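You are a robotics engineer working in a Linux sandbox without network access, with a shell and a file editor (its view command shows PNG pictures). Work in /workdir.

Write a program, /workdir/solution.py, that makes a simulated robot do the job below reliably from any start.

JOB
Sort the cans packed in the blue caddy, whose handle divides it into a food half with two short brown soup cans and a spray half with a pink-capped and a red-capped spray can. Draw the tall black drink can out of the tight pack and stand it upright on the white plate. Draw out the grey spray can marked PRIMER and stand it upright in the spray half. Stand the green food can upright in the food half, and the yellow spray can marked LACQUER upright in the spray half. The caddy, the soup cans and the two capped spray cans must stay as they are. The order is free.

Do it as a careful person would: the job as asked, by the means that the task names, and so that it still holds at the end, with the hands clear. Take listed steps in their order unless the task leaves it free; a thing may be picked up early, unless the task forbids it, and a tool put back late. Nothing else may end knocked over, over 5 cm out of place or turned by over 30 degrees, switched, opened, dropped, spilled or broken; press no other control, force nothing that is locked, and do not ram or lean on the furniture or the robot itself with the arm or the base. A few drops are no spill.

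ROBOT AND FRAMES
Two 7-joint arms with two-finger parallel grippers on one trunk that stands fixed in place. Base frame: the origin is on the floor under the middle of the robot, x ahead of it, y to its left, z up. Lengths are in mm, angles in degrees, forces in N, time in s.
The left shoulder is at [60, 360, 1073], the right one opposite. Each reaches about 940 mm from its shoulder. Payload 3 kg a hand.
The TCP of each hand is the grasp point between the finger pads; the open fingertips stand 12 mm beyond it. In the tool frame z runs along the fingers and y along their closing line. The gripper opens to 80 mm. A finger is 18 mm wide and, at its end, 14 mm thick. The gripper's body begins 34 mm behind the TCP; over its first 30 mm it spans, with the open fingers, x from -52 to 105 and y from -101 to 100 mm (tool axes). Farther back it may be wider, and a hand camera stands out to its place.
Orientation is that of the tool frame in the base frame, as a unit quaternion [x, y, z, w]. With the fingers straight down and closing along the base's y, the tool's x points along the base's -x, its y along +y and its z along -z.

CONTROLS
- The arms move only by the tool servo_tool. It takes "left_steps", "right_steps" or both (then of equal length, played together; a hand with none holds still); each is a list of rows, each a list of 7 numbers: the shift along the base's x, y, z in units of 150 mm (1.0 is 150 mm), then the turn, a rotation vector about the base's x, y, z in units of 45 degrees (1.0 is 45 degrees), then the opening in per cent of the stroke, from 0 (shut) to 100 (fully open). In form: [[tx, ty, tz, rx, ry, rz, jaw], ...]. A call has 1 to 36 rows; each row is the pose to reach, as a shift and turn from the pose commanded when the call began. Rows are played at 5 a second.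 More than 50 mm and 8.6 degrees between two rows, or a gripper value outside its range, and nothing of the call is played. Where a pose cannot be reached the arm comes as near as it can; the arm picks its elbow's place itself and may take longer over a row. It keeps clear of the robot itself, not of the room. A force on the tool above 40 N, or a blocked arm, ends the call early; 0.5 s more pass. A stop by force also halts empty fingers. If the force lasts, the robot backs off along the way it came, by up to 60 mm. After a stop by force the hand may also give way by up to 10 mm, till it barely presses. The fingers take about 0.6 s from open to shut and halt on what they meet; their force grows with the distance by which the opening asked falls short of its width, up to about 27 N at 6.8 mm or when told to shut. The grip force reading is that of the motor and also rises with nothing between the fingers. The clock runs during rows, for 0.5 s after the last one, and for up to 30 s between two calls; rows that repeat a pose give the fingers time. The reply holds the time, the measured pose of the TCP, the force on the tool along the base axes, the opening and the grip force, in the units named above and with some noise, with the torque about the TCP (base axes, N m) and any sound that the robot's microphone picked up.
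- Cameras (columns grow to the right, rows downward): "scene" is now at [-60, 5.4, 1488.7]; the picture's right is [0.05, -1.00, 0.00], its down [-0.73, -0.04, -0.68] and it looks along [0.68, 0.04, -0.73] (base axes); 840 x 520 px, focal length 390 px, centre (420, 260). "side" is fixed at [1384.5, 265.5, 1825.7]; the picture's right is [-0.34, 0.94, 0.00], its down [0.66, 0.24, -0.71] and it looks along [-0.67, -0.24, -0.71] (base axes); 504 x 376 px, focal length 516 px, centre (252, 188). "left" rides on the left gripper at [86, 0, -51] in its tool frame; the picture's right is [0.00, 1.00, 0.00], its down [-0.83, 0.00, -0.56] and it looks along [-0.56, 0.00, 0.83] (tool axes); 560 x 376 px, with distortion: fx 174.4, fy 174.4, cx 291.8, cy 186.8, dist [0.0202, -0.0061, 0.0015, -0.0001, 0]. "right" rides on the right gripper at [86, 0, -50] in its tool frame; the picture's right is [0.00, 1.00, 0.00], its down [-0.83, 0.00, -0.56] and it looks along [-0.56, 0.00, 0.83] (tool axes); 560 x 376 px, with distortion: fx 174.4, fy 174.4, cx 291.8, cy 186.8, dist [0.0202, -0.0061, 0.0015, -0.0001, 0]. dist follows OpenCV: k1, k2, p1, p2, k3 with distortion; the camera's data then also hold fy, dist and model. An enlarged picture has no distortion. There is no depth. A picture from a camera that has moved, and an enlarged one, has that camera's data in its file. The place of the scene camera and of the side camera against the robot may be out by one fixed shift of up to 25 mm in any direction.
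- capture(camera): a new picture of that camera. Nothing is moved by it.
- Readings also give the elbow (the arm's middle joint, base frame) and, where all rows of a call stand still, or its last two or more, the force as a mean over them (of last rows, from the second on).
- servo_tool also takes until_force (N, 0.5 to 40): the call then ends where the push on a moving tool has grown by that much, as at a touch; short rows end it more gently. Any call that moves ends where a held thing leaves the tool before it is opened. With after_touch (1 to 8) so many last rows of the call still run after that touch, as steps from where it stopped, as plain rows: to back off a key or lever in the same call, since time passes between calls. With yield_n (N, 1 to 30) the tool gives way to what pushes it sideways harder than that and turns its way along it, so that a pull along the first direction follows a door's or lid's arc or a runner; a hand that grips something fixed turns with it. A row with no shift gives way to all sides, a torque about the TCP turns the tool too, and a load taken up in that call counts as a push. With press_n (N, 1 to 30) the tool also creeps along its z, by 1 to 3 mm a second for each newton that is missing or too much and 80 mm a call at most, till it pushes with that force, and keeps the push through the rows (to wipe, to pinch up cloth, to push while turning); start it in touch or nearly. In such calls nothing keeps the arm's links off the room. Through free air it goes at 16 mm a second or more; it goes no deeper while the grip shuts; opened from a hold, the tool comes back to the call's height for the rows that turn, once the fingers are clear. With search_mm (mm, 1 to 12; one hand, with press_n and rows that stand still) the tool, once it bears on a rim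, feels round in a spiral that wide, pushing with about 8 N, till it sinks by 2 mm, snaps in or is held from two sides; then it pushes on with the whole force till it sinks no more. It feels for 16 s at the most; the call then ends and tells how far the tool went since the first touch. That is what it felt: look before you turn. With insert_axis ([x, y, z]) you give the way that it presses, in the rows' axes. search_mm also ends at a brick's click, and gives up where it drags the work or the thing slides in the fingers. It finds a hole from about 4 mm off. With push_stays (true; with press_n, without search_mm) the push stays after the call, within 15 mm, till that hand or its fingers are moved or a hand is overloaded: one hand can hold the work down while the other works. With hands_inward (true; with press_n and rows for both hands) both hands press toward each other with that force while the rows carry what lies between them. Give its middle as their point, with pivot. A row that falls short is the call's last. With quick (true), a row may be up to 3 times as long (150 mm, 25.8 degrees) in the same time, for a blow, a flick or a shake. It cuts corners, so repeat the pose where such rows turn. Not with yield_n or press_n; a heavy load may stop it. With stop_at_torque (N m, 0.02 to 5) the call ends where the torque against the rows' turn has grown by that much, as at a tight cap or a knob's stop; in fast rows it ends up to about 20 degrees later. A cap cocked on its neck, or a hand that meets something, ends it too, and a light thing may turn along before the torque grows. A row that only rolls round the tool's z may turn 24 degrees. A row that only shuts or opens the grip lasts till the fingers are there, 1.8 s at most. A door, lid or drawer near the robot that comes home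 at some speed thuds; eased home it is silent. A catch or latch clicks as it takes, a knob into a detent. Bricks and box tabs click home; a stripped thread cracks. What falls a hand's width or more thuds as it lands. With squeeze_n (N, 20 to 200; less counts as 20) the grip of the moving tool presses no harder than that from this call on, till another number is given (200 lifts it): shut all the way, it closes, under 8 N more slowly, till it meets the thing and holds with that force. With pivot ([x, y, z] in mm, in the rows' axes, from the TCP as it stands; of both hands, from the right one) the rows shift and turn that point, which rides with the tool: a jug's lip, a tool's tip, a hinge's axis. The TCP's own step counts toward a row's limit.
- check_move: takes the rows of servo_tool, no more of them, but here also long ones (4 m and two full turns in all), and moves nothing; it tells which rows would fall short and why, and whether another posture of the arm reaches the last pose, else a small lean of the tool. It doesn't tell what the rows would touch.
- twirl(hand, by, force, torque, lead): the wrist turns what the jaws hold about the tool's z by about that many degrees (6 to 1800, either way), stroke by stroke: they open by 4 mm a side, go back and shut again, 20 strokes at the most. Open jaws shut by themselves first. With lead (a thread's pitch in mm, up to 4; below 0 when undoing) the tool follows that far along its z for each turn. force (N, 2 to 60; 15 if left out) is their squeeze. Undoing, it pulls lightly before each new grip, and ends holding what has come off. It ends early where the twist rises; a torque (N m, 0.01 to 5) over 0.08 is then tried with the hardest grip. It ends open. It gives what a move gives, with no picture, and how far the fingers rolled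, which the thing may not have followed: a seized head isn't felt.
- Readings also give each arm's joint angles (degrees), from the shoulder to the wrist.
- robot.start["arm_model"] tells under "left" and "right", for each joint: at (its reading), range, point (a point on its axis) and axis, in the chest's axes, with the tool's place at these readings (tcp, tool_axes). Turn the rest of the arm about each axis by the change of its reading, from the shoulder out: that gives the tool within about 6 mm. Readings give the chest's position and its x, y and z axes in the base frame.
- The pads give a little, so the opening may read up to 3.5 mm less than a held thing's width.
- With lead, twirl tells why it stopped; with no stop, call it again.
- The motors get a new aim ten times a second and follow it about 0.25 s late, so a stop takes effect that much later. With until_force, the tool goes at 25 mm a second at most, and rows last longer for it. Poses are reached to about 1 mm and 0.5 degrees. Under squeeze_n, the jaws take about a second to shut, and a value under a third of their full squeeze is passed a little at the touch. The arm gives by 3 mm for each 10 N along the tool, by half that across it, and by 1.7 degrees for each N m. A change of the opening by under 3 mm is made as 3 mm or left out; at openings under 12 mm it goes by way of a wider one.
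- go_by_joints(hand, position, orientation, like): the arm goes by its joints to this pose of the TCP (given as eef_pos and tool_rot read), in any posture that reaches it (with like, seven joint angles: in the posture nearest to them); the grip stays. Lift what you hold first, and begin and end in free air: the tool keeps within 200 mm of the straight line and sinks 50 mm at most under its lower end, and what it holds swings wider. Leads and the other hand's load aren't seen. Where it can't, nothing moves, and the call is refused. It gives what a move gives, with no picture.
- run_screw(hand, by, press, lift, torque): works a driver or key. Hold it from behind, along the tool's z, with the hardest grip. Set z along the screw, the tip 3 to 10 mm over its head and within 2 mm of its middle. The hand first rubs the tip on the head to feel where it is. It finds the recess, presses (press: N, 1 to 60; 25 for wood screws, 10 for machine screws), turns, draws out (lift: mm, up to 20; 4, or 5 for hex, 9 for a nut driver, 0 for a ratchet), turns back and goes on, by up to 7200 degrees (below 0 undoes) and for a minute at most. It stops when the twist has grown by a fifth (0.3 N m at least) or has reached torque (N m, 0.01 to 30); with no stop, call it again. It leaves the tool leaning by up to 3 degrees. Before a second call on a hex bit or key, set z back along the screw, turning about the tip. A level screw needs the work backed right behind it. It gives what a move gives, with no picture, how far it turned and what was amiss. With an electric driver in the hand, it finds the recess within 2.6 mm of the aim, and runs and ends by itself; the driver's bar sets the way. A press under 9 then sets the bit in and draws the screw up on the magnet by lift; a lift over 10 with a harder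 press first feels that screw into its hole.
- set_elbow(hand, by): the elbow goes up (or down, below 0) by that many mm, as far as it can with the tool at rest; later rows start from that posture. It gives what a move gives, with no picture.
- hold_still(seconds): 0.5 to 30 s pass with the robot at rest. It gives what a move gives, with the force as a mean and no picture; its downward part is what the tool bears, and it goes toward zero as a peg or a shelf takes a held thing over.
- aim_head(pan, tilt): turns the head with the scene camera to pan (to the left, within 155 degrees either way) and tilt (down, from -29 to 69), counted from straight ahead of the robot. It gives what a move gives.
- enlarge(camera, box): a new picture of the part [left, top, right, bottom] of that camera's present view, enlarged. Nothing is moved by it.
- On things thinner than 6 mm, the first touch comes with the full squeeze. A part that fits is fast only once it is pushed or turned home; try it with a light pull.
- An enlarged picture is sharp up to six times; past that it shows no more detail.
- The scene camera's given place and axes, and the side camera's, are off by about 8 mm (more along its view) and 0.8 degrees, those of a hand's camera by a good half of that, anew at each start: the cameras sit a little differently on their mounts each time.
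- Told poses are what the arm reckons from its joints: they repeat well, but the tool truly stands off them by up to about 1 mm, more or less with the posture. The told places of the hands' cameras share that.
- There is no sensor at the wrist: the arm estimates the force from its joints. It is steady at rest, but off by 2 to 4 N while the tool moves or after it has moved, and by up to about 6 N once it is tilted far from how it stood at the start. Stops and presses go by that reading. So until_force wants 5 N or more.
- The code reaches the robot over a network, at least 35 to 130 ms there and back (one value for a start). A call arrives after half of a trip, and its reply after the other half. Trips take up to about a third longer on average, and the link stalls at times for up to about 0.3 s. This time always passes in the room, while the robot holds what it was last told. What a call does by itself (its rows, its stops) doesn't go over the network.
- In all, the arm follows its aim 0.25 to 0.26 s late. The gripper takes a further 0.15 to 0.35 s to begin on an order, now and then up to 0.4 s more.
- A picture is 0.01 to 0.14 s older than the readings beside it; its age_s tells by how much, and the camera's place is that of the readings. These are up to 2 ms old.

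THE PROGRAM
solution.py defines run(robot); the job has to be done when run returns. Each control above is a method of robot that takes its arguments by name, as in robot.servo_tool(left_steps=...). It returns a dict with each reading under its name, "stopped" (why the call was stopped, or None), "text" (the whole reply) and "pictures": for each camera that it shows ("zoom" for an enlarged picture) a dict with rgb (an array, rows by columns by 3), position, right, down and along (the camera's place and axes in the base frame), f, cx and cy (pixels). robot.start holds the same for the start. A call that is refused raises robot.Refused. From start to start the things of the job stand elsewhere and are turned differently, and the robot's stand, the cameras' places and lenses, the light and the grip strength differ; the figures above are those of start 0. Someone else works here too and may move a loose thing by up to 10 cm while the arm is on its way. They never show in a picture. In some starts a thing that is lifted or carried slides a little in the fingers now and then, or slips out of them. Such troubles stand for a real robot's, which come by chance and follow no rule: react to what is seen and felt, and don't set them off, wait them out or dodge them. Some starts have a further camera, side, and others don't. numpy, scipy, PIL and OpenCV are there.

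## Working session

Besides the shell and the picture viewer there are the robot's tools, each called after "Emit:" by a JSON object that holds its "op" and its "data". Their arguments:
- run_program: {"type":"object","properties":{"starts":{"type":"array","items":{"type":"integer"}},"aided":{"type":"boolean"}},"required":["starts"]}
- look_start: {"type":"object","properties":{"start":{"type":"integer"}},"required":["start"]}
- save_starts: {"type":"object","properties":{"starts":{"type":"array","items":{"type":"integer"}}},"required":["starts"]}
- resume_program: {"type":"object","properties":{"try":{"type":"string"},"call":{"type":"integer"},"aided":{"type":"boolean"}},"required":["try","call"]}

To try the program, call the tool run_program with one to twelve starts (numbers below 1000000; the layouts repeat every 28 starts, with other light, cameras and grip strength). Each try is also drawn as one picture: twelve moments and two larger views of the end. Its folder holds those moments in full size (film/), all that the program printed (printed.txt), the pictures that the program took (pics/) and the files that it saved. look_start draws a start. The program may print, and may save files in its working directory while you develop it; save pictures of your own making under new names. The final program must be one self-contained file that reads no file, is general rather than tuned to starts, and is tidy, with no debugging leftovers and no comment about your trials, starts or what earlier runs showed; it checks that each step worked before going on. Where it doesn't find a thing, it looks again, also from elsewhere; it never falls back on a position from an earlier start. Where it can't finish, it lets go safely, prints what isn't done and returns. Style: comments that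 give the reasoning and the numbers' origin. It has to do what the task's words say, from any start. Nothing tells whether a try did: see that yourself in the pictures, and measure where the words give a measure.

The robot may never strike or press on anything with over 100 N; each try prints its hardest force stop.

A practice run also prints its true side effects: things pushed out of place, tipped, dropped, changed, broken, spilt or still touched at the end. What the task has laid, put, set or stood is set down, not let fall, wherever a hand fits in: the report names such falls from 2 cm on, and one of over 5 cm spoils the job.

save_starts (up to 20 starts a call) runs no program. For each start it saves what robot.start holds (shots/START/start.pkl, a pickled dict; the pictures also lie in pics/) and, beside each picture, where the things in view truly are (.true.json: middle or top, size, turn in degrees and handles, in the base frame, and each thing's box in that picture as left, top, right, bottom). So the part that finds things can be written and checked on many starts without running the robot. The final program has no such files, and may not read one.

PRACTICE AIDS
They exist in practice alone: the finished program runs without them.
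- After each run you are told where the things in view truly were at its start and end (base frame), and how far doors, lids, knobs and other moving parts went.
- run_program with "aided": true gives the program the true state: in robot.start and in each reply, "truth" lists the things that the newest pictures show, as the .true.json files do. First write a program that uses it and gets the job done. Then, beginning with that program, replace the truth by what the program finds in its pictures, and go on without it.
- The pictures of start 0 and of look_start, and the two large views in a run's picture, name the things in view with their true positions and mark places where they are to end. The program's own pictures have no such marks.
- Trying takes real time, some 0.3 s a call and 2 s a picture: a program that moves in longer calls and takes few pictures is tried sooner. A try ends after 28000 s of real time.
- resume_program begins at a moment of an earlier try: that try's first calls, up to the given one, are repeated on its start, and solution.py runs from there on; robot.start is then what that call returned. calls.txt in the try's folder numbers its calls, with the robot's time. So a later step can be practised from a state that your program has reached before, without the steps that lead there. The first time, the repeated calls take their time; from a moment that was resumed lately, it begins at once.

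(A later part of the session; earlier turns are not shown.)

View /workdir/v/m1.png

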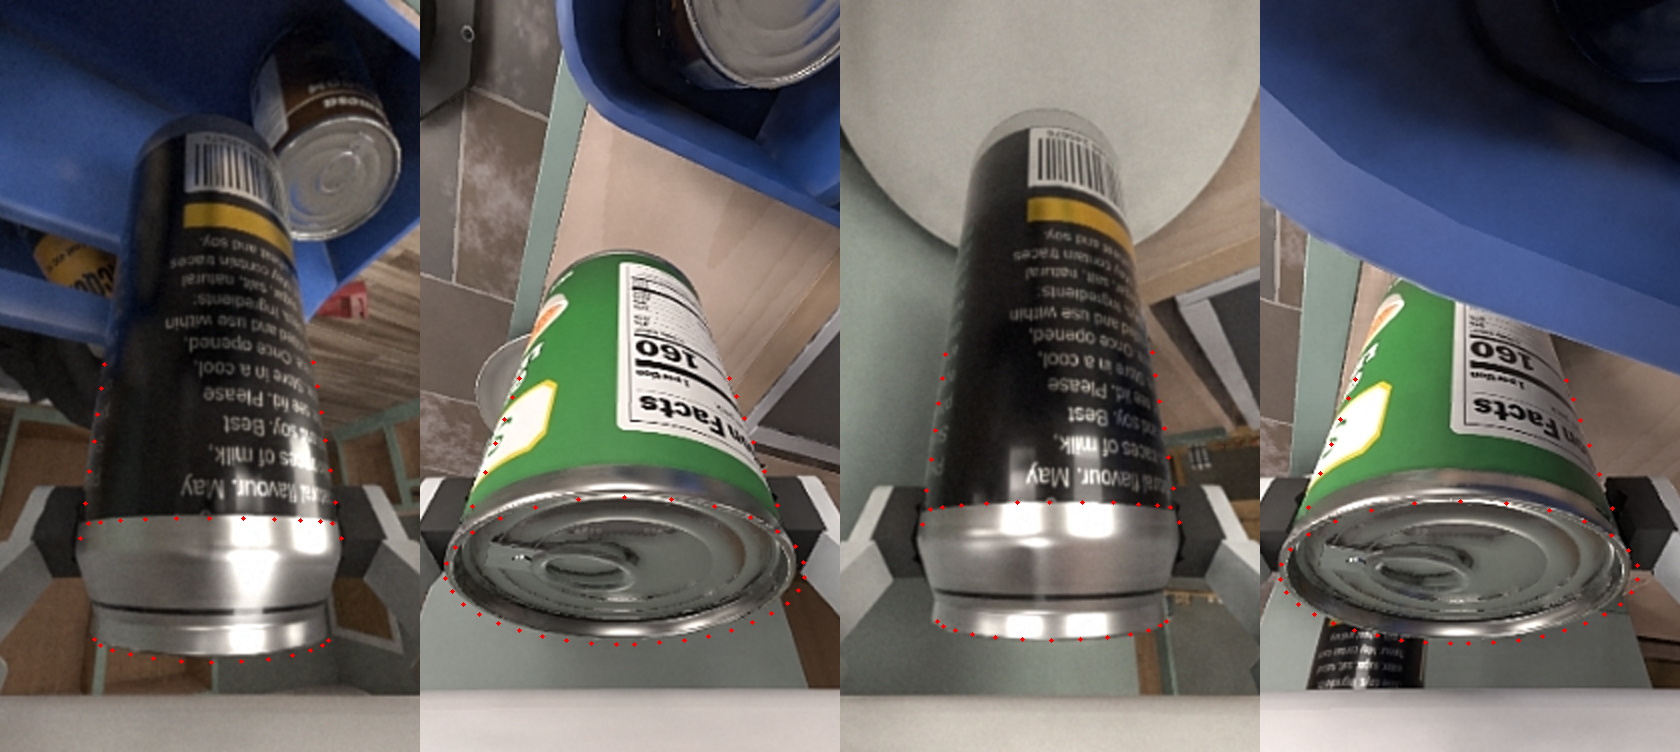

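```bash
cd /workdir; ls; ls dev dev2 runs; wc -l dev2/*.py dev/aided.py; cat dev2/p1.py
```

```text
dev
dev2
mont.py
pics
runs
shots
solution.py
start0
summ.py
v
dev:
aided.py
base.py
e1.py
e2.py
e3.py
e4.py
geo.py
ik.py
lib0.py
s1.py
s2.py
viewhand.py

dev2:
cams.pkl
h1.py
h2.py
h3.py
h4.py
h5.py
h6.py
h7.py
h8.py
p1.py
t1.py
t2.py
t3.py
t4.py
t5.py
t6.py
t7.py
vis0.py

runs:
003_start9
004_start9
005_start9
006_start0
007_start3
008_start13
008_start19
008_start5
009_start19
010_start19
   10 dev2/h1.py
   44 dev2/h2.py
   24 dev2/h3.py
   16 dev2/h4.py
   22 dev2/h5.py
   14 dev2/h6.py
   17 dev2/h7.py
   12 dev2/h8.py
  345 dev2/p1.py
   13 dev2/t1.py
   16 dev2/t2.py
   30 dev2/t3.py
   19 dev2/t4.py
   37 dev2/t5.py
   21 dev2/t6.py
   29 dev2/t7.py
   63 dev2/vis0.py
  193 dev/aided.py
  925 total
"""Sort the cans of the blue caddy.

Lengths are in mm, angles in degrees. All measuring is done with the two hand
cameras: each is first aligned on its own fingers, then outline models of the
things are fitted to its pictures.
"""
from itertools import product

import cv2
import numpy as np
from scipy.spatial.transform import Rotation

UP = np.array([0.0, 0.0, 1.0])


class Trouble(Exception):
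    """A step did not go as planned; the caller looks again and starts it anew."""


def unit(v):
    return v / (np.linalg.norm(v, axis=-1, keepdims=True) + 1e-9)


def turn(axis, degrees):
    return Rotation.from_euler(axis, degrees, degrees=True).as_matrix()


def grid(*ranges):
    return np.array(list(product(*ranges)), float)


def span(half, step):
    return np.arange(-half, half + step / 2, step)


def climb(score, start, steps, rounds=4):
    """Pattern search: go to the best neighbour till none is better, then halve the steps."""
    best = np.array(start, float)
    moves = grid(*[(0, -s, s) if s else (0,) for s in steps])
    for _ in range(rounds):
        for _ in range(6):
            scores = score(best + moves)
            best = best + moves[scores.argmax()]
            if scores.argmax() == 0:
                break
        moves /= 2
    return best, scores.max()


def best_of(score, candidates, keep=1):
    """The candidates that score highest; taken in batches to bound the memory."""
    batches = np.array_split(candidates, len(candidates) // 2000 + 1)
    scores = np.concatenate([score(batch) for batch in batches])
    return candidates[np.argsort(-scores)[:keep]]


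def along_lines(lines, count):
    """Evenly spread points on straight lines, and the direction of the line at each."""
    lines = np.asarray(lines, float)
    run = lines[:, 1] - lines[:, 0]
    points = lines[:, :1] + ((np.arange(count) + 0.5) / count)[:, None] * run[:, None]
    return points.reshape(-1, 3), np.repeat(unit(run), count, axis=0)


# ---------------------------------------------------------------- the things

class Shape:
    """A round thing, described by (radius, height) pairs from its foot up.

    profile: the solid, for clearances.
    limbs:   stretches of the profile whose outline shows.
    rings:   (radius, height, slope) of circular edges; slope is how fast the face
             above narrows: 0 for a printed edge, FLAT for a rim seen all round.
    paints:  (radius, height, slope, colour) of bands that tell it from its like.
    """

    def __init__(self, profile, limbs, rings, paints):
        self.profile = np.array(profile, float)
        self.radius, self.height = self.profile[0, 0], self.profile[-1, 1]
        self.limbs = np.array([(r0 + t * (r1 - r0), h0 + t * (h1 - h0), (r0 - r1) / (h1 - h0), side)
                               for (r0, h0), (r1, h1), count in limbs
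                               for t in (np.arange(count) + 0.5) / count
                               for side in (-1, 1)]).reshape(-1, 4)
        self.rings = self._circles(rings, 11)
        self.paints = [(self._circles([band[:3]], 24), band[3]) for band in paints]

    @staticmethod
    def _circles(circles, step):
        return np.array([(r, h, slope, np.radians(angle)) for r, h, slope in circles
                         for angle in span(176 if slope else 66, step * (1 if r > 15 else 3))])


FLAT = 1e3
# Sizes and label heights of the things, as measured on them.
SPRAY_CAN = dict(profile=[(32, 0), (32, 160.2), (19.5, 179), (8.5, 184), (8.5, 200.5), (0, 200.5)],
                 limbs=[((32, 95), (32, 158), 9), ((32, 160.2), (19.5, 179), 3), ((8.3, 189), (8.3, 199), 2)],
                 rings=[(32, 151.3, 0), (31.8, 160, 0.665), (7.8, 199.8, FLAT)])
FOOD_CAN = dict(profile=[(37.5, 0), (37.5, 110), (0, 110)],
                limbs=[((36.8, 50), (36.8, 102), 6)], rings=[(37.7, 109.3, FLAT)])
SHAPES = {
    'lacquer': Shape(**SPRAY_CAN, paints=[(32, 143, 0, 'yellow'), (32, 130, 0, 'yellow'), (24, 172, 0.665, 'pale')]),
    'primer': Shape(**SPRAY_CAN, paints=[(32, 143, 0, 'pale'), (32, 130, 0, 'pale'), (24, 172, 0.665, 'pale')]),
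    'green': Shape(**FOOD_CAN, paints=[(37, 98, 0, 'green'), (37, 60, 0, 'green'), (20, 108, FLAT, 'pale')]),
    'soup': Shape(**FOOD_CAN, paints=[(20, 108, FLAT, 'pale')]),
    'drink': Shape([(33, 0), (33, 151), (28, 160), (28, 166), (0, 166)],
                   [((33, 95), (33, 150), 7)], [(33, 143.3, 0), (27.2, 165.5, FLAT)],
                   [(33, 135, 0, 'dark'), (33, 120, 0, 'dark'), (15, 164, FLAT, 'pale')]),
    'red': Shape([(33, 0), (33, 177), (0, 177)], [((33, 135), (33, 172), 4)], [(31, 174, FLAT)],
                 [(24, 177, FLAT, 'red')]),
    # The pink-capped can leans a little, so its solid is taken wider than its cap.
    'pink': Shape([(32, 0), (32, 221), (0, 221)], [((28.5, 175), (28.5, 212), 4)], [(26, 217, FLAT)],
                  [(20, 220, FLAT, 'pink')]),
    'plate': Shape([(100, 0), (100, 20), (0, 20)], [], [(100, 19.5, FLAT)],
                   [(85, 17, FLAT, 'pale'), (60, 8, FLAT, 'pale')]),
}

# The caddy in its own frame: origin on the worktop under its middle, x across
# the divider towards the far half, y along it.
HALF_X, HALF_Y = 130, 180
FLOOR = 4


def rim_lines(outward, height):
    """The four straight stretches of the caddy's rim, so far out from its outer edge."""
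    x, y = HALF_X + outward, HALF_Y + outward
    return ([[(s * x, 30 - y, height), (s * x, y - 30, height)] for s in (-1, 1)]
            + [[(30 - x, s * y, height), (x - 30, s * y, height)] for s in (-1, 1)])


LIP = along_lines(rim_lines(0, 115.5) + rim_lines(-6, 118), 16)     # its outer and inner edge
HANDLE = [[(0, -100, 203), (0, 100, 203)], [(0, -160, 125), (0, -105, 195)], [(0, 160, 125), (0, 105, 195)]]
ON_CADDY = along_lines(rim_lines(-12, 114) + HANDLE, 5)[0]
OFF_CADDY = along_lines(rim_lines(20, 116), 6)[0]

# Edges of an open finger that face the hand's camera, in tool axes, as measured
# on the gripper. Each is ordered so that the white plastic lies on the same side.
FINGER_EDGES = np.array([
    [(8.75, 49.4, 10.6), (8.75, 54.5, 10.6)], [(8.75, 54.5, 10.3), (8.75, 54.6, -5.2)],
    [(8.75, 56.2, -5.4), (10.5, 65.7, -22.45)], [(-10, 56.8, -21), (-8.75, 47.9, -5.4)],
    [(-8.75, 47.9, -5.4), (8.75, 48.3, -5.1)], [(8.75, 49.6, -5.1), (8.75, 49.4, 10.6)]])

# Hue (degrees), saturation and value ranges, wide enough for a colour cast and for shade.
COLOURS = {'blue': ((200, 245), (0.4, 1), (0.08, 1)), 'yellow': ((25, 60), (0.55, 1), (0.15, 1)),
           'green': ((75, 155), (0.3, 1), (0.12, 1)), 'red': ((340, 375), (0.6, 1), (0.15, 1)),
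           'pink': ((305, 360), (0.2, 0.62), (0.25, 1)), 'pale': ((0, 360), (0, 0.28), (0.25, 1)),
           'dark': ((0, 360), (0, 1), (0, 0.27))}


# ---------------------------------------------------------------- pictures

class View:
    """A picture, where its camera stood, and what can be read off at any point in space."""

    def __init__(self, picture):
        self.rgb = picture['rgb'].astype(np.float32)
        self.eye = np.array(picture['position'], float)
        self.axes = np.column_stack([picture['right'], picture['down'], picture['along']])
        self.focal = np.array([picture['f'], picture.get('fy', picture['f'])])
        self.centre = np.array([picture['cx'], picture['cy']]) - 0.5
        self.dist = picture.get('dist', np.zeros(5))
        self.open = np.ones(self.rgb.shape[:2], np.float32)     # 0 where the hand hides the room
        self.maps = {}

    def pixels(self, local):
        """Pixels of points in the camera's axes; those behind it or far aside land outside."""
        depth = np.maximum(local[..., 2], 1e-3)
        x, y = np.clip(local[..., 0] / depth, -2, 2), np.clip(local[..., 1] / depth, -2, 2)
        k1, k2, p1, p2, k3 = self.dist
        rr = x * x + y * y
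        radial = 1 + rr * (k1 + rr * (k2 + rr * k3))
        lens = np.stack([x * radial + 2 * p1 * x * y + p2 * (rr + 2 * x * x),
                         y * radial + 2 * p2 * x * y + p1 * (rr + 2 * y * y)], -1)
        return lens * self.focal + self.centre

    def project(self, points):
        return self.pixels((points - self.eye) @ self.axes)

    @staticmethod
    def sample(image, pixels):
        return cv2.remap(image, pixels.astype(np.float32), None, cv2.INTER_LINEAR)

    def slopes(self):
        smooth = cv2.GaussianBlur(self.rgb, (0, 0), 0.7)
        return cv2.Sobel(smooth, -1, 1, 0) / 8, cv2.Sobel(smooth, -1, 0, 1) / 8

    def edge_map(self, blur):
        """Edges as vectors at twice their angle: so light-to-dark and dark-to-light agree,
        and texture without a direction sums to nothing. Strong edges level off at 1."""
        if blur not in self.maps:
            gx, gy = self.slopes()
            field = np.dstack([(gx * gx - gy * gy).mean(-1), (2 * gx * gy).mean(-1)])
            strength = np.sqrt(np.linalg.norm(field, axis=-1, keepdims=True))
            field /= (strength + 1e-3) * (strength + 6)
            self.maps[blur] = cv2.GaussianBlur(field, (0, 0), blur) if blur else field
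        return self.maps[blur]

    def colour_map(self, colour):
        if colour not in self.maps:
            hsv = cv2.cvtColor(cv2.GaussianBlur(self.rgb / 255, (0, 0), 0.8), cv2.COLOR_RGB2HSV)
            (h0, h1), (s0, s1), (v0, v1) = COLOURS[colour]
            hue, sat, val = cv2.split(hsv)
            inside = ((hue - h0) % 360 <= h1 - h0) & (sat >= s0) & (sat <= s1) & (val >= v0) & (val <= v1 + 1e-3)
            self.maps[colour] = cv2.GaussianBlur(inside.astype(np.float32), (0, 0), 1.5)
        return self.maps[colour]

    def edges_at(self, points, directions, blur):
        """How well an edge runs through each point in its direction, and whether it is in view."""
        pixels = self.project(points)
        dx, dy = np.moveaxis(unit(self.project(points + directions) - pixels), -1, 0)
        field = self.sample(self.edge_map(blur), pixels)
        return field[..., 0] * (dy * dy - dx * dx) - field[..., 1] * 2 * dx * dy, self.sample(self.open, pixels)

    def colour_at(self, points, colour):
        pixels = self.project(points)
        return self.sample(self.colour_map(colour), pixels), self.sample(self.open, pixels)


def share(readings, least):
    """Mean of (value, weight) readings for each candidate. Fewer than `least` points
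    count as that many, so that a thing that is hardly in view cannot score."""
    total = sum((value * weight).sum(-1) for value, weight in readings)
    return total / np.maximum(sum(weight.sum(-1) for _, weight in readings), least)


class Pose:
    """Candidate places of a round thing as one camera sees them."""

    def __init__(self, view, feet, axes):
        self.feet, self.axes = feet[:, None], np.broadcast_to(axes, feet.shape)[:, None]
        offset = view.eye - self.feet
        self.eye_height = (offset * self.axes).sum(-1)
        level = offset - self.eye_height[..., None] * self.axes
        self.eye_range = np.linalg.norm(level, axis=-1) + 1e-6
        self.near = unit(level)
        self.across = np.cross(self.axes, self.near)

    def _horizon(self, radius, height, slope):
        """Cosine of the angle round the axis up to which a face is turned to the camera."""
        return (radius - slope * (self.eye_height - height)) / self.eye_range

    def _at(self, radius, height, angle):
        out = np.cos(angle)[..., None] * self.near + np.sin(angle)[..., None] * self.across
        return self.feet + radius[:, None] * out + height[:, None] * self.axes, out

    def circles(self, table):
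        radius, height, slope, angle = table.T
        points, out = self._at(radius, height, angle)
        faces = np.cos(angle) > np.minimum(self._horizon(radius, height, slope), radius / self.eye_range) + 0.1
        return points, np.cross(self.axes, out), faces

    def outline(self, shape):
        radius, height, slope, side = shape.limbs.T
        horizon = self._horizon(radius, height, slope)
        points, out = self._at(radius, height, side * np.arccos(np.clip(horizon, -1, 1)))
        limbs = points, self.axes - slope[:, None] * out, abs(horizon) < 0.8
        return [np.concatenate(pair, axis=1) for pair in zip(limbs, self.circles(shape.rings))]


def edge_score(shape, views, feet, axes=UP, blur=0, unhidden=None):
    readings = []
    for i, view in enumerate(views):
        points, directions, faces = Pose(view, feet, axes).outline(shape)
        value, weight = view.edges_at(points, directions, blur)
        readings.append((value, weight * faces * (unhidden[i] if unhidden else 1)))
    return share(readings, 20 * len(views))


def paint_score(shape, views, feet, axes=UP):
    poses = [Pose(view, feet, axes) for view in views]
    scores = []
    for table, colour in shape.paints:
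        readings = []
        for view, pose in zip(views, poses):
            points, _, faces = pose.circles(table)
            value, weight = view.colour_at(points, colour)
            readings.append((value, weight * faces))
        scores.append(share(readings, 2 * len(views)))
    return np.mean(scores, axis=0)


def align_on_fingers(views, tool):
    """The shift and roll that bring the told camera to the true one, in its own axes.

    The open fingers stand still in the pictures while the room moves, so the median
    over a few pictures leaves their edges alone. `tool` is the pose for views[0].
    """
    view, (tcp, axes) = views[0], tool
    slope = np.median([np.dstack([g.mean(-1) for g in v.slopes()]) for v in views], axis=0)
    slope /= np.linalg.norm(slope, axis=-1, keepdims=True) + 15
    edges = np.concatenate([FINGER_EDGES, FINGER_EDGES[:, ::-1] * [1, -1, 1]])
    points, directions = along_lines((edges @ axes.T + tcp - view.eye) @ view.axes, 6)

    def score(errors, image):
        roll = turn('z', errors[:, 3:])
        pixels = view.pixels((points - errors[:, None, :3]) @ roll)
        run = unit(view.pixels((points + directions - errors[:, None, :3]) @ roll) - pixels)
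        across = view.sample(image, pixels)
        return (across[..., 1] * run[..., 0] - across[..., 0] * run[..., 1]).mean(-1)

    # The mount is told to about 4 mm, less well along the view.
    rough = cv2.GaussianBlur(slope, (0, 0), 1.5)
    start = best_of(lambda e: score(e, rough), grid(span(12, 1.5), span(12, 1.5), span(20, 2), [0]))[0]
    return climb(lambda e: score(e, slope), start, (0.8, 0.8, 0.8, 0.4))


def in_caddy(poses, points, shift=1):
    """Points of the caddy's frame in the base frame, for caddy poses (x, y, z, yaw)."""
    return points @ turn('z', -poses[:, 3:]) + shift * poses[:, None, :3]


def find_caddy_roughly(views):
    """The pose, anywhere within the arms' reach, that is blue inside the rim and not outside."""
    def score(poses):
        on, off = in_caddy(poses, ON_CADDY), in_caddy(poses, OFF_CADDY)
        return (share([view.colour_at(on, 'blue') for view in views], 20 * len(views))
                - share([view.colour_at(off, 'blue') for view in views], 1))

    everywhere = grid(range(400, 951, 20), range(-500, 501, 20), range(680, 1001, 30), (-25, 0, 25))
    fits = [climb(score, start, (10, 10, 15, 8), 3) for start in best_of(score, everywhere, 5)]
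    return max(fits, key=lambda fit: fit[1])


def fit_caddy(views, near):
    def score(poses, blur):
        points, directions = in_caddy(poses, LIP[0]), in_caddy(poses, LIP[1], 0)
        return share([view.edges_at(points, directions, blur) for view in views], 40 * len(views))

    around = near + grid(span(16, 4), span(16, 4), span(20, 4), span(4, 2))
    fits = [climb(lambda p: score(p, 0), start, (1.5, 1.5, 1.5, 0.5))
            for start in best_of(lambda p: score(p, 1.5), around, 6)]
    return max(fits, key=lambda fit: fit[1])


def likeness(shape, views, feet, axes=UP, blur=0):
    """Outline and colour together; the outline weighs more, as colours have lookalikes."""
    return edge_score(shape, views, feet, axes, blur) + 0.4 * paint_score(shape, views, feet, axes)


def search(shape, views, feet):
    """The best of the given places of the foot, refined, and its likeness."""
    feet = best_of(lambda f: paint_score(shape, views, f), feet, 1500)
    fits = [climb(lambda f: edge_score(shape, views, f), start, (1.5, 1.5, 0), 3)[0]
            for start in best_of(lambda f: likeness(shape, views, f, blur=1.5), feet, 6)]
    scores = likeness(shape, views, np.array(fits))
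    return fits[scores.argmax()], scores.max()
```

```bash
cd /workdir; cat dev/aided.py
```

```text
import numpy as np, pickle, cv2
from scipy.spatial.transform import Rotation as Rot
UP=np.array([0,0,1.])
def unit(v):
    v=np.asarray(v,float); return v/np.linalg.norm(v,axis=-1,keepdims=True)
def tool_axes(yaw,pitch):
    a,p=np.radians(yaw),np.radians(pitch)
    z=np.array([np.cos(a)*np.cos(p),np.sin(a)*np.cos(p),-np.sin(p)]); y=np.array([-np.sin(a),np.cos(a),0])
    return np.column_stack([np.cross(y,z),y,z])
def boxpts(x,y,z,st=6):
    ax=[np.linspace(a,b,int(np.ceil((b-a)/st))+1) for a,b in(x,y,z)]
    G=np.stack(np.meshgrid(*ax,indexing='ij'),-1); m=np.ones(G.shape[:3],bool); m[1:-1,1:-1,1:-1]=False
    return G[m]
def fingers(w):
    f=[boxpts((-h,h),(w/2+i,w/2+o),(z,z),10) for z,i,o,h in[(11.7,0,13.3,9),(3,0,13.3,9),(-6,0,13.3,9),(-14,9,18,10),(-23,11,24,10.5),(-34,11,24,10.5)]]
    f=np.vstack(f); return np.vstack([f,f*[1,-1,1]])
def body():
    b=[boxpts((-15,15),(-94,94),(-34,-34),7)]
    for z,h,y in[(-38,17,98),(-48,19,101),(-60,21,101),(-75,22,101),(-90,24,101),(-105,27,101),(-125,30,92)]:
        q=boxpts((-h,h),(-y,y),(z,z),10); b.append(q[(abs(q[:,0])>h-.1)|(abs(q[:,1])>y-.1)])
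    b.append(boxpts((-52,-31),(-15,15),(-85,-45),10))
    b.append(boxpts((-12,12),(-12,12),(-12,12),8)@Rot.from_euler('y',-34,degrees=True).as_matrix().T+[91,0,-65])
    b.append(np.linspace([22,0,-95],[80,0,-67],8))
    a=np.linspace(0,2*np.pi,20)
    b+=[np.c_[r*np.cos(a),r*np.sin(a),0*a+z] for z,r in[(-110,44),(-135,46),(-160,48),(-185,52),(-210,55)]]
    return np.vstack(b)
BODY=body()
SPRAY=np.array([(32,0),(32,160.2),(19.5,179),(8,184),(8,200),(0,200)],float)
DRINK=np.array([(33,0),(33,152),(29,160),(29,166),(0,166)],float)
TIN=np.array([(37.5,0),(37.5,110),(0,110)],float)
RED=np.array([(33,0),(33,177),(0,177)],float); PINK=np.array([(32,0),(32,221),(0,221)],float)
PLATE=np.array([(100,0),(100,20),(0,20)],float)
def can_dist(P,foot,prof):
    q=np.stack([np.hypot(P[...,0]-foot[0],P[...,1]-foot[1]),P[...,2]-foot[2]],-1); d=np.full(q.shape[:-1],1e9)
    for a,b in zip(prof[:-1],prof[1:]):
        e=b-a; t=np.clip((q-a)@e/(e@e),0,1); d=np.minimum(d,np.linalg.norm(q-a-t[...,None]*e,axis=-1))
    return np.where(q[...,0]<np.interp(q[...,1],prof[:-1,1],prof[:-1,0],right=0),-d,d)
def caddy_dist(P):
    x,y,z=abs(P[...,0]),abs(P[...,1]),P[...,2]
    t=np.clip((z-4)/114,0,1); r=25
    def rr(hx,hy):
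        a,b=x-hx+r,y-hy+r; return np.hypot(np.maximum(a,0),np.maximum(b,0))+np.minimum(np.maximum(a,b),0)-r
    def both(a,b): return np.where((a>0)&(b>0),np.hypot(a,b),np.maximum(a,b))
    wall=both(np.maximum(-rr(108.5+14*t,158+14*t),rr(114+16*t,164+16*t)),z-118.5)
    div=both(np.maximum(np.maximum(z-211.5,(z-192-1.23*(117.5-y))/1.585),y-177),x-7)
    return np.minimum(wall,div)
LOG=[]
SHAPES=dict(primer=SPRAY,lacquer=SPRAY,drink=DRINK,green=TIN,soupR=TIN,soupL=TIN,red=RED,pink=PINK,plate=PLATE)
class World:
    def __init__(s): s.at={}; s.C=None; s.yaw=0
    @property
    def Rc(s): return Rot.from_euler('z',s.yaw,degrees=True).as_matrix()
    def place(s,q): return s.C+s.Rc@np.asarray(q,float)
    def dist(s,P,skip=()):
        d=np.minimum(caddy_dist((P-s.C)@s.Rc),P[...,2]-s.C[2])
        for n,f in s.at.items():
            if n not in skip: d=np.minimum(d,can_dist(P,f,SHAPES[n]))
        return np.minimum(d,P[...,1]-(s.at['plate'][1]-100))
    def update(s,r):
        N={'primer spray can':'primer','lacquer spray can':'lacquer','drink can':'drink','can of green lentils':'green','side plate':'plate'}
        for t in r['truth']:
            if t['name']=='carry caddy': s.C=np.array([*t['centre'][:2],839.3]); s.yaw=t['yaw']+90
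            if t['name'] in N: s.at[N[t['name']]]=np.array([*t['centre'][:2],t['foot_top_z'][0]+.3])
        for n,q in dict(soupR=(-59,-113,4),soupL=(-58,113,4),red=(59,49,4),pink=(52,116,4)).items(): s.at[n]=s.place(q)
class Arm:
    def __init__(s,robot,side,shared): s.robot,s.side,s.sh=robot,side,shared; s.jaw=100; s.held=None
    def g(s,k): return np.array(s.sh['r'][s.side+'_'+k])
    @property
    def p(s): return s.g('eef_pos')
    @property
    def R(s): return Rot.from_quat(s.g('tool_rot')).as_matrix()
    def row(s,p,R): return [float(v) for v in(*((p-s.p)/150),*(Rot.from_matrix(R@s.R.T).as_rotvec(degrees=True)/45),s.jaw)]
    def play(s,rows,**kw):
        r=s.robot.servo_tool(**{s.side+'_steps':rows},**kw); s.sh['r']=r
        if r['stopped']: print('  STOP',r['time_s'],r['stopped'][:150])
        if s.held: s.track(r)
        return r['stopped']
    def track(s,r):
        N={'primer':'primer spray can','lacquer':'lacquer spray can','drink':'drink can','green':'can of green lentils'}
        for t in r['truth']:
            if t['name']==N[s.held]: print('   hold',s.held,r['time_s'],'rel',np.round(t['centre']-s.p,0),'tilt',t['tilt'],'foot',t['foot_top_z'][0],'w',s.g('gripper_width'),'ff',s.g('finger_force'),'F',s.g('wrist_force'))
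    def go(s,p=None,R=None,step=45,turn=8,**kw):
        p=s.p if p is None else np.asarray(p,float); R=s.R if R is None else R
        while True:
            w=np.array(s.row(p,R)); n=max(1,int(np.ceil(max(np.linalg.norm(w[:3])*150/step,np.linalg.norm(w[3:6])*45/turn))))
            rows=[[float(v) for v in(*(w[:6]*min(i,n)/n),s.jaw)] for i in range(1,n+2)]
            st=s.play(rows[:36],**kw)
            if st or len(rows)<=36: break
        e=np.linalg.norm(s.p-p); a=np.degrees(Rot.from_matrix(R@s.R.T).magnitude())
        if not st and(e>3 or a>2): print('  SHORT',np.round(e,1),np.round(a,1),s.g('joint angles'))
        return st
    def path(s,*legs,**kw):
        P=[]; p0,R0=s.p,s.R
        for p,R,step in legs:
            R=R0 if R is None else R; p=np.asarray(p,float); rv=Rot.from_matrix(R@R0.T).as_rotvec()
            n=max(1,int(np.ceil(max(np.linalg.norm(p-p0)/step,np.degrees(np.linalg.norm(rv))/7.5))))
            P+=[(p0+(p-p0)*i/n,Rot.from_rotvec(rv*i/n).as_matrix()@R0) for i in range(1,n+1)]; p0,R0=p,R
        for i in range(0,len(P),22):
            st=s.play([s.row(*q) for q in P[i:i+22]],**kw)
            if st: return st
        e=np.linalg.norm(s.p-p); a=np.degrees(Rot.from_matrix(R@s.R.T).magnitude())
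        if e>3 or a>2: print('  SHORT',np.round(e,1),np.round(a,1),s.g('joint angles'))
    def grip(s,w,rows=5,**kw):
        s.jaw=w/.8; return s.play([[0,0,0,0,0,0,float(s.jaw)]]*rows,**kw)
    def reaches(s,poses):
        t=s.robot.check_move(**{s.side+'_steps':[s.row(*q) for q in poses]})['text']
        return 'short' not in t
    def look(s,tag,W,zoom=None):
        r=s.robot.capture(camera=s.side); c=r['pictures'][s.side]; W.update(r)
        LOG.append(dict(tag=tag,side=s.side,pic=c,p=s.p,R=s.R,w=float(s.g('gripper_width')),truth=r['truth'],t=s.sh['r']['time_s'],q=s.g('joint angles')))
def gpose(foot,h,yaw,pitch,a):
    R=tool_axes(yaw,pitch); return foot+h*UP-a*R[:,2],R
def clearance(W,name,p,R,w,backs=(0,20,40)):
    F=fingers(w); d=[]
    for b in backs:
        q=p-b*R[:,2]; d+=[W.dist(F@R.T+q,(name,)).min(),W.dist(BODY@R.T+q,(name,)).min()]
    return min(d)
GR=dict(primer=(152,5,77),lacquer=(152,5,80),drink=(143,4,80),green=(92,3,80))
def plan(W,A,name,yaws,pitches,pref):
    h,a,w=GR[name]; c=[]
    for pitch in pitches:
        for yaw in yaws:
            p,R=gpose(W.at[name],h,yaw,pitch,a); k=clearance(W,name,p,R,w); c.append((min(k,15)-.02*abs(yaw-pref)-.1*abs(pitch-pitches[0]),k,yaw,pitch))
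    for sc,k,yaw,pitch in sorted(c,reverse=True):
        p,R=gpose(W.at[name],h,yaw,pitch,a)
        if A.reaches([(p-60*R[:,2]+60*UP,R),(p-60*R[:,2],R),(p,R),(p+140*UP,R)]):
            print(name,'plan',yaw,pitch,round(k,1)); return yaw,pitch
        print('unreach',yaw,pitch)
def pick(W,A,name,yaws,pitches,pref):
    h,a,w=GR[name]
    while True:
        f=W.at[name].copy(); yaw,pitch=plan(W,A,name,yaws,pitches,pref); p,R=gpose(f,h,yaw,pitch,a); A.jaw=w/.8
        pre=p-60*R[:,2]; hov=np.array([*pre[:2],1140])
        A.path(([*A.p[:2],max(A.p[2],1140)],None,40),(hov,R,45)); A.look(name+'_hover',W)
        if np.linalg.norm(W.at[name]-f)>3: print('MOVED at hover',name,W.at[name]-f); continue
        A.go(pre,R); A.look(name+'_pre',W)
        if np.linalg.norm(W.at[name]-f)>3: print('MOVED at pre',name,W.at[name]-f); continue
        A.go(p,R,step=12); A.look(name+'_at',W)
        if np.linalg.norm(W.at[name]-f)>3: print('MOVED at grasp',name,W.at[name]-f); A.go(pre,R); continue
        A.held=name; A.grip(2*SHAPES[name][0,0]-9,4); return yaw,pitch
def setdown(W,A,name,foot,h,yaw,pitch,a,w,back=60):
    p,R=gpose(foot,h,yaw,pitch,a); A.path((p+8*UP,R,20)); A.look(name+'_low',W)
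    st=A.go(p-12*UP,R,step=2,until_force=5); print(name,'touch at',np.round(A.p-p,1),st is not None)
    A.grip(w,3); A.held=None; A.path((A.p-back*R[:,2],R,15),([*(A.p-back*R[:,2])[:2],1140],R,40)); A.look(name+'_back',W)
def main(robot):
    sh={'r':robot.start}; L,Rr=Arm(robot,'left',sh),Arm(robot,'right',sh); W=World(); W.update(robot.start)
    down=tool_axes(0,90); C=W.C*[1,1,0]
    parkL=np.array([400,420,1250.]); parkR=np.array([330,C[1]-400,1250.])
    for A in(L,Rr): A.go([*A.p[:2],1200],down)
    Rr.go(parkR,down)
    for q,yaw,pitch in[((-40,60,1200),0,90),((-20,0,1180),-70,90),((-60,-120,1180),-30,80),((-80,0,1180),-10,55),((-20,20,1180),60,90),((40,-20,1170),0,90)]:
        L.go(C+q,tool_axes(yaw,pitch)); L.look('cal',W)
    L.go(parkL,down)
    for q,yaw,pitch in[((-40,-330,1200),0,90),((-20,-300,1180),-60,90),((-80,-240,1180),10,55),((-20,-220,1180),80,90),((-60,-80,1180),30,80),((0,-250,1170),0,90)]:
        Rr.go(C+q,tool_axes(yaw,pitch)); Rr.look('cal',W)
    def to_slot(name,yaw,pitch,lift):
        h,a,w=GR[name]; R=tool_axes(yaw,pitch); p=Rr.p
        Rr.path((p+20*UP,R,7)); Rr.path((p+lift*UP,R,25))
        Rr.look(name+'_held',W)
        slot=W.place((71,-114,4))
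        q,R=gpose(slot,h,50,pitch,a); Rr.path(([*q[:2],Rr.p[2]],R,25),(q+135*UP,R,25)); Rr.look(name+'_over',W)
        q,R=gpose(slot,h,95,pitch,a); Rr.path((q+75*UP,R,15))
        setdown(W,Rr,name,slot,h,95,pitch,a,72,30)
    yaw,pitch=pick(W,Rr,'lacquer',range(-30,91,10),[45],30); to_slot('lacquer',yaw,pitch,145)
    Rr.path((C+(-100,-300,1200),tool_axes(20,70),45),(parkR,down,45))
    # shift along
    f=W.at['lacquer']; p,R=gpose(f,156.5,0,85,12); L.jaw=100
    L.go([*p[:2],1140],R); L.look('pinch_hover',W); L.go(p+35*UP,R); L.look('pinch_pre',W); L.go(p,R,step=4,until_force=5); L.look('pinch_at',W)
    L.held='lacquer'; L.grip(56,4); L.path((L.p+14*UP,R,5))
    q,R=gpose(W.place((68,-30,4)),156.5,0,85,12); L.path((q+14*UP,R,10))
    st=L.go(q-6*UP,R,step=2,until_force=5); print('pinch touch',L.p-q); L.grip(80); L.held=None; L.go([*q[:2],1140],R); L.look('pinch_done',W); L.go(parkL,down)
    pass
    yaw,pitch=pick(W,Rr,'primer',range(34,50,2),[45],40); to_slot('primer',yaw,pitch,230)
    yaw,pitch=pick(W,Rr,'drink',range(0,50,5),[60],30)
    h,a,w=GR['drink']; p=Rr.p; R=Rr.R
    Rr.path((p+20*UP,R,7)); Rr.path((p+145*UP,R,25))
    Rr.look('drink_held',W)
    Rr.go(Rr.p+[0,-250,0],tool_axes(0,pitch),step=20); Rr.look('drink_way',W)
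    while True:
        f=W.at['plate']+6*UP; q,R=gpose(f,h,-35,pitch,a); Rr.go([*q[:2],Rr.p[2]],R,step=20); Rr.go(q+50*UP,R,step=20); Rr.look('drink_over',W)
        if np.linalg.norm(W.at['plate']+6*UP-f)<4: break
        print('MOVED plate',W.at['plate']+6*UP-f); Rr.go(q+140*UP)
    setdown(W,Rr,'drink',f,h,-35,pitch,a,80); Rr.go(C+(-100,-300,1200),tool_axes(0,80)); Rr.look('plate_done',W); Rr.go(parkR,down)
    yaw,pitch=pick(W,L,'green',range(-100,61,10),[85,75],-30)
    h,a,w=GR['green']; p=L.p; R=L.R
    L.path((p+20*UP,R,7)); L.path((p+150*UP,R,25))
    L.look('green_held',W)
    f=W.place((-63,0,4)); q,R=gpose(f,h,0,pitch,a)
    L.go([q[0],L.p[1]+30,L.p[2]],R,step=20); L.go([*q[:2],L.p[2]],R,step=20); L.look('green_over',W)
    setdown(W,L,'green',f,h,0,pitch,a,80,100); L.go(C+(-30,0,1200),down); L.look('end',W); L.go(parkL,down)
def run(robot):
    try: main(robot)
    finally: pickle.dump(LOG,open('log.pkl','wb'))
```

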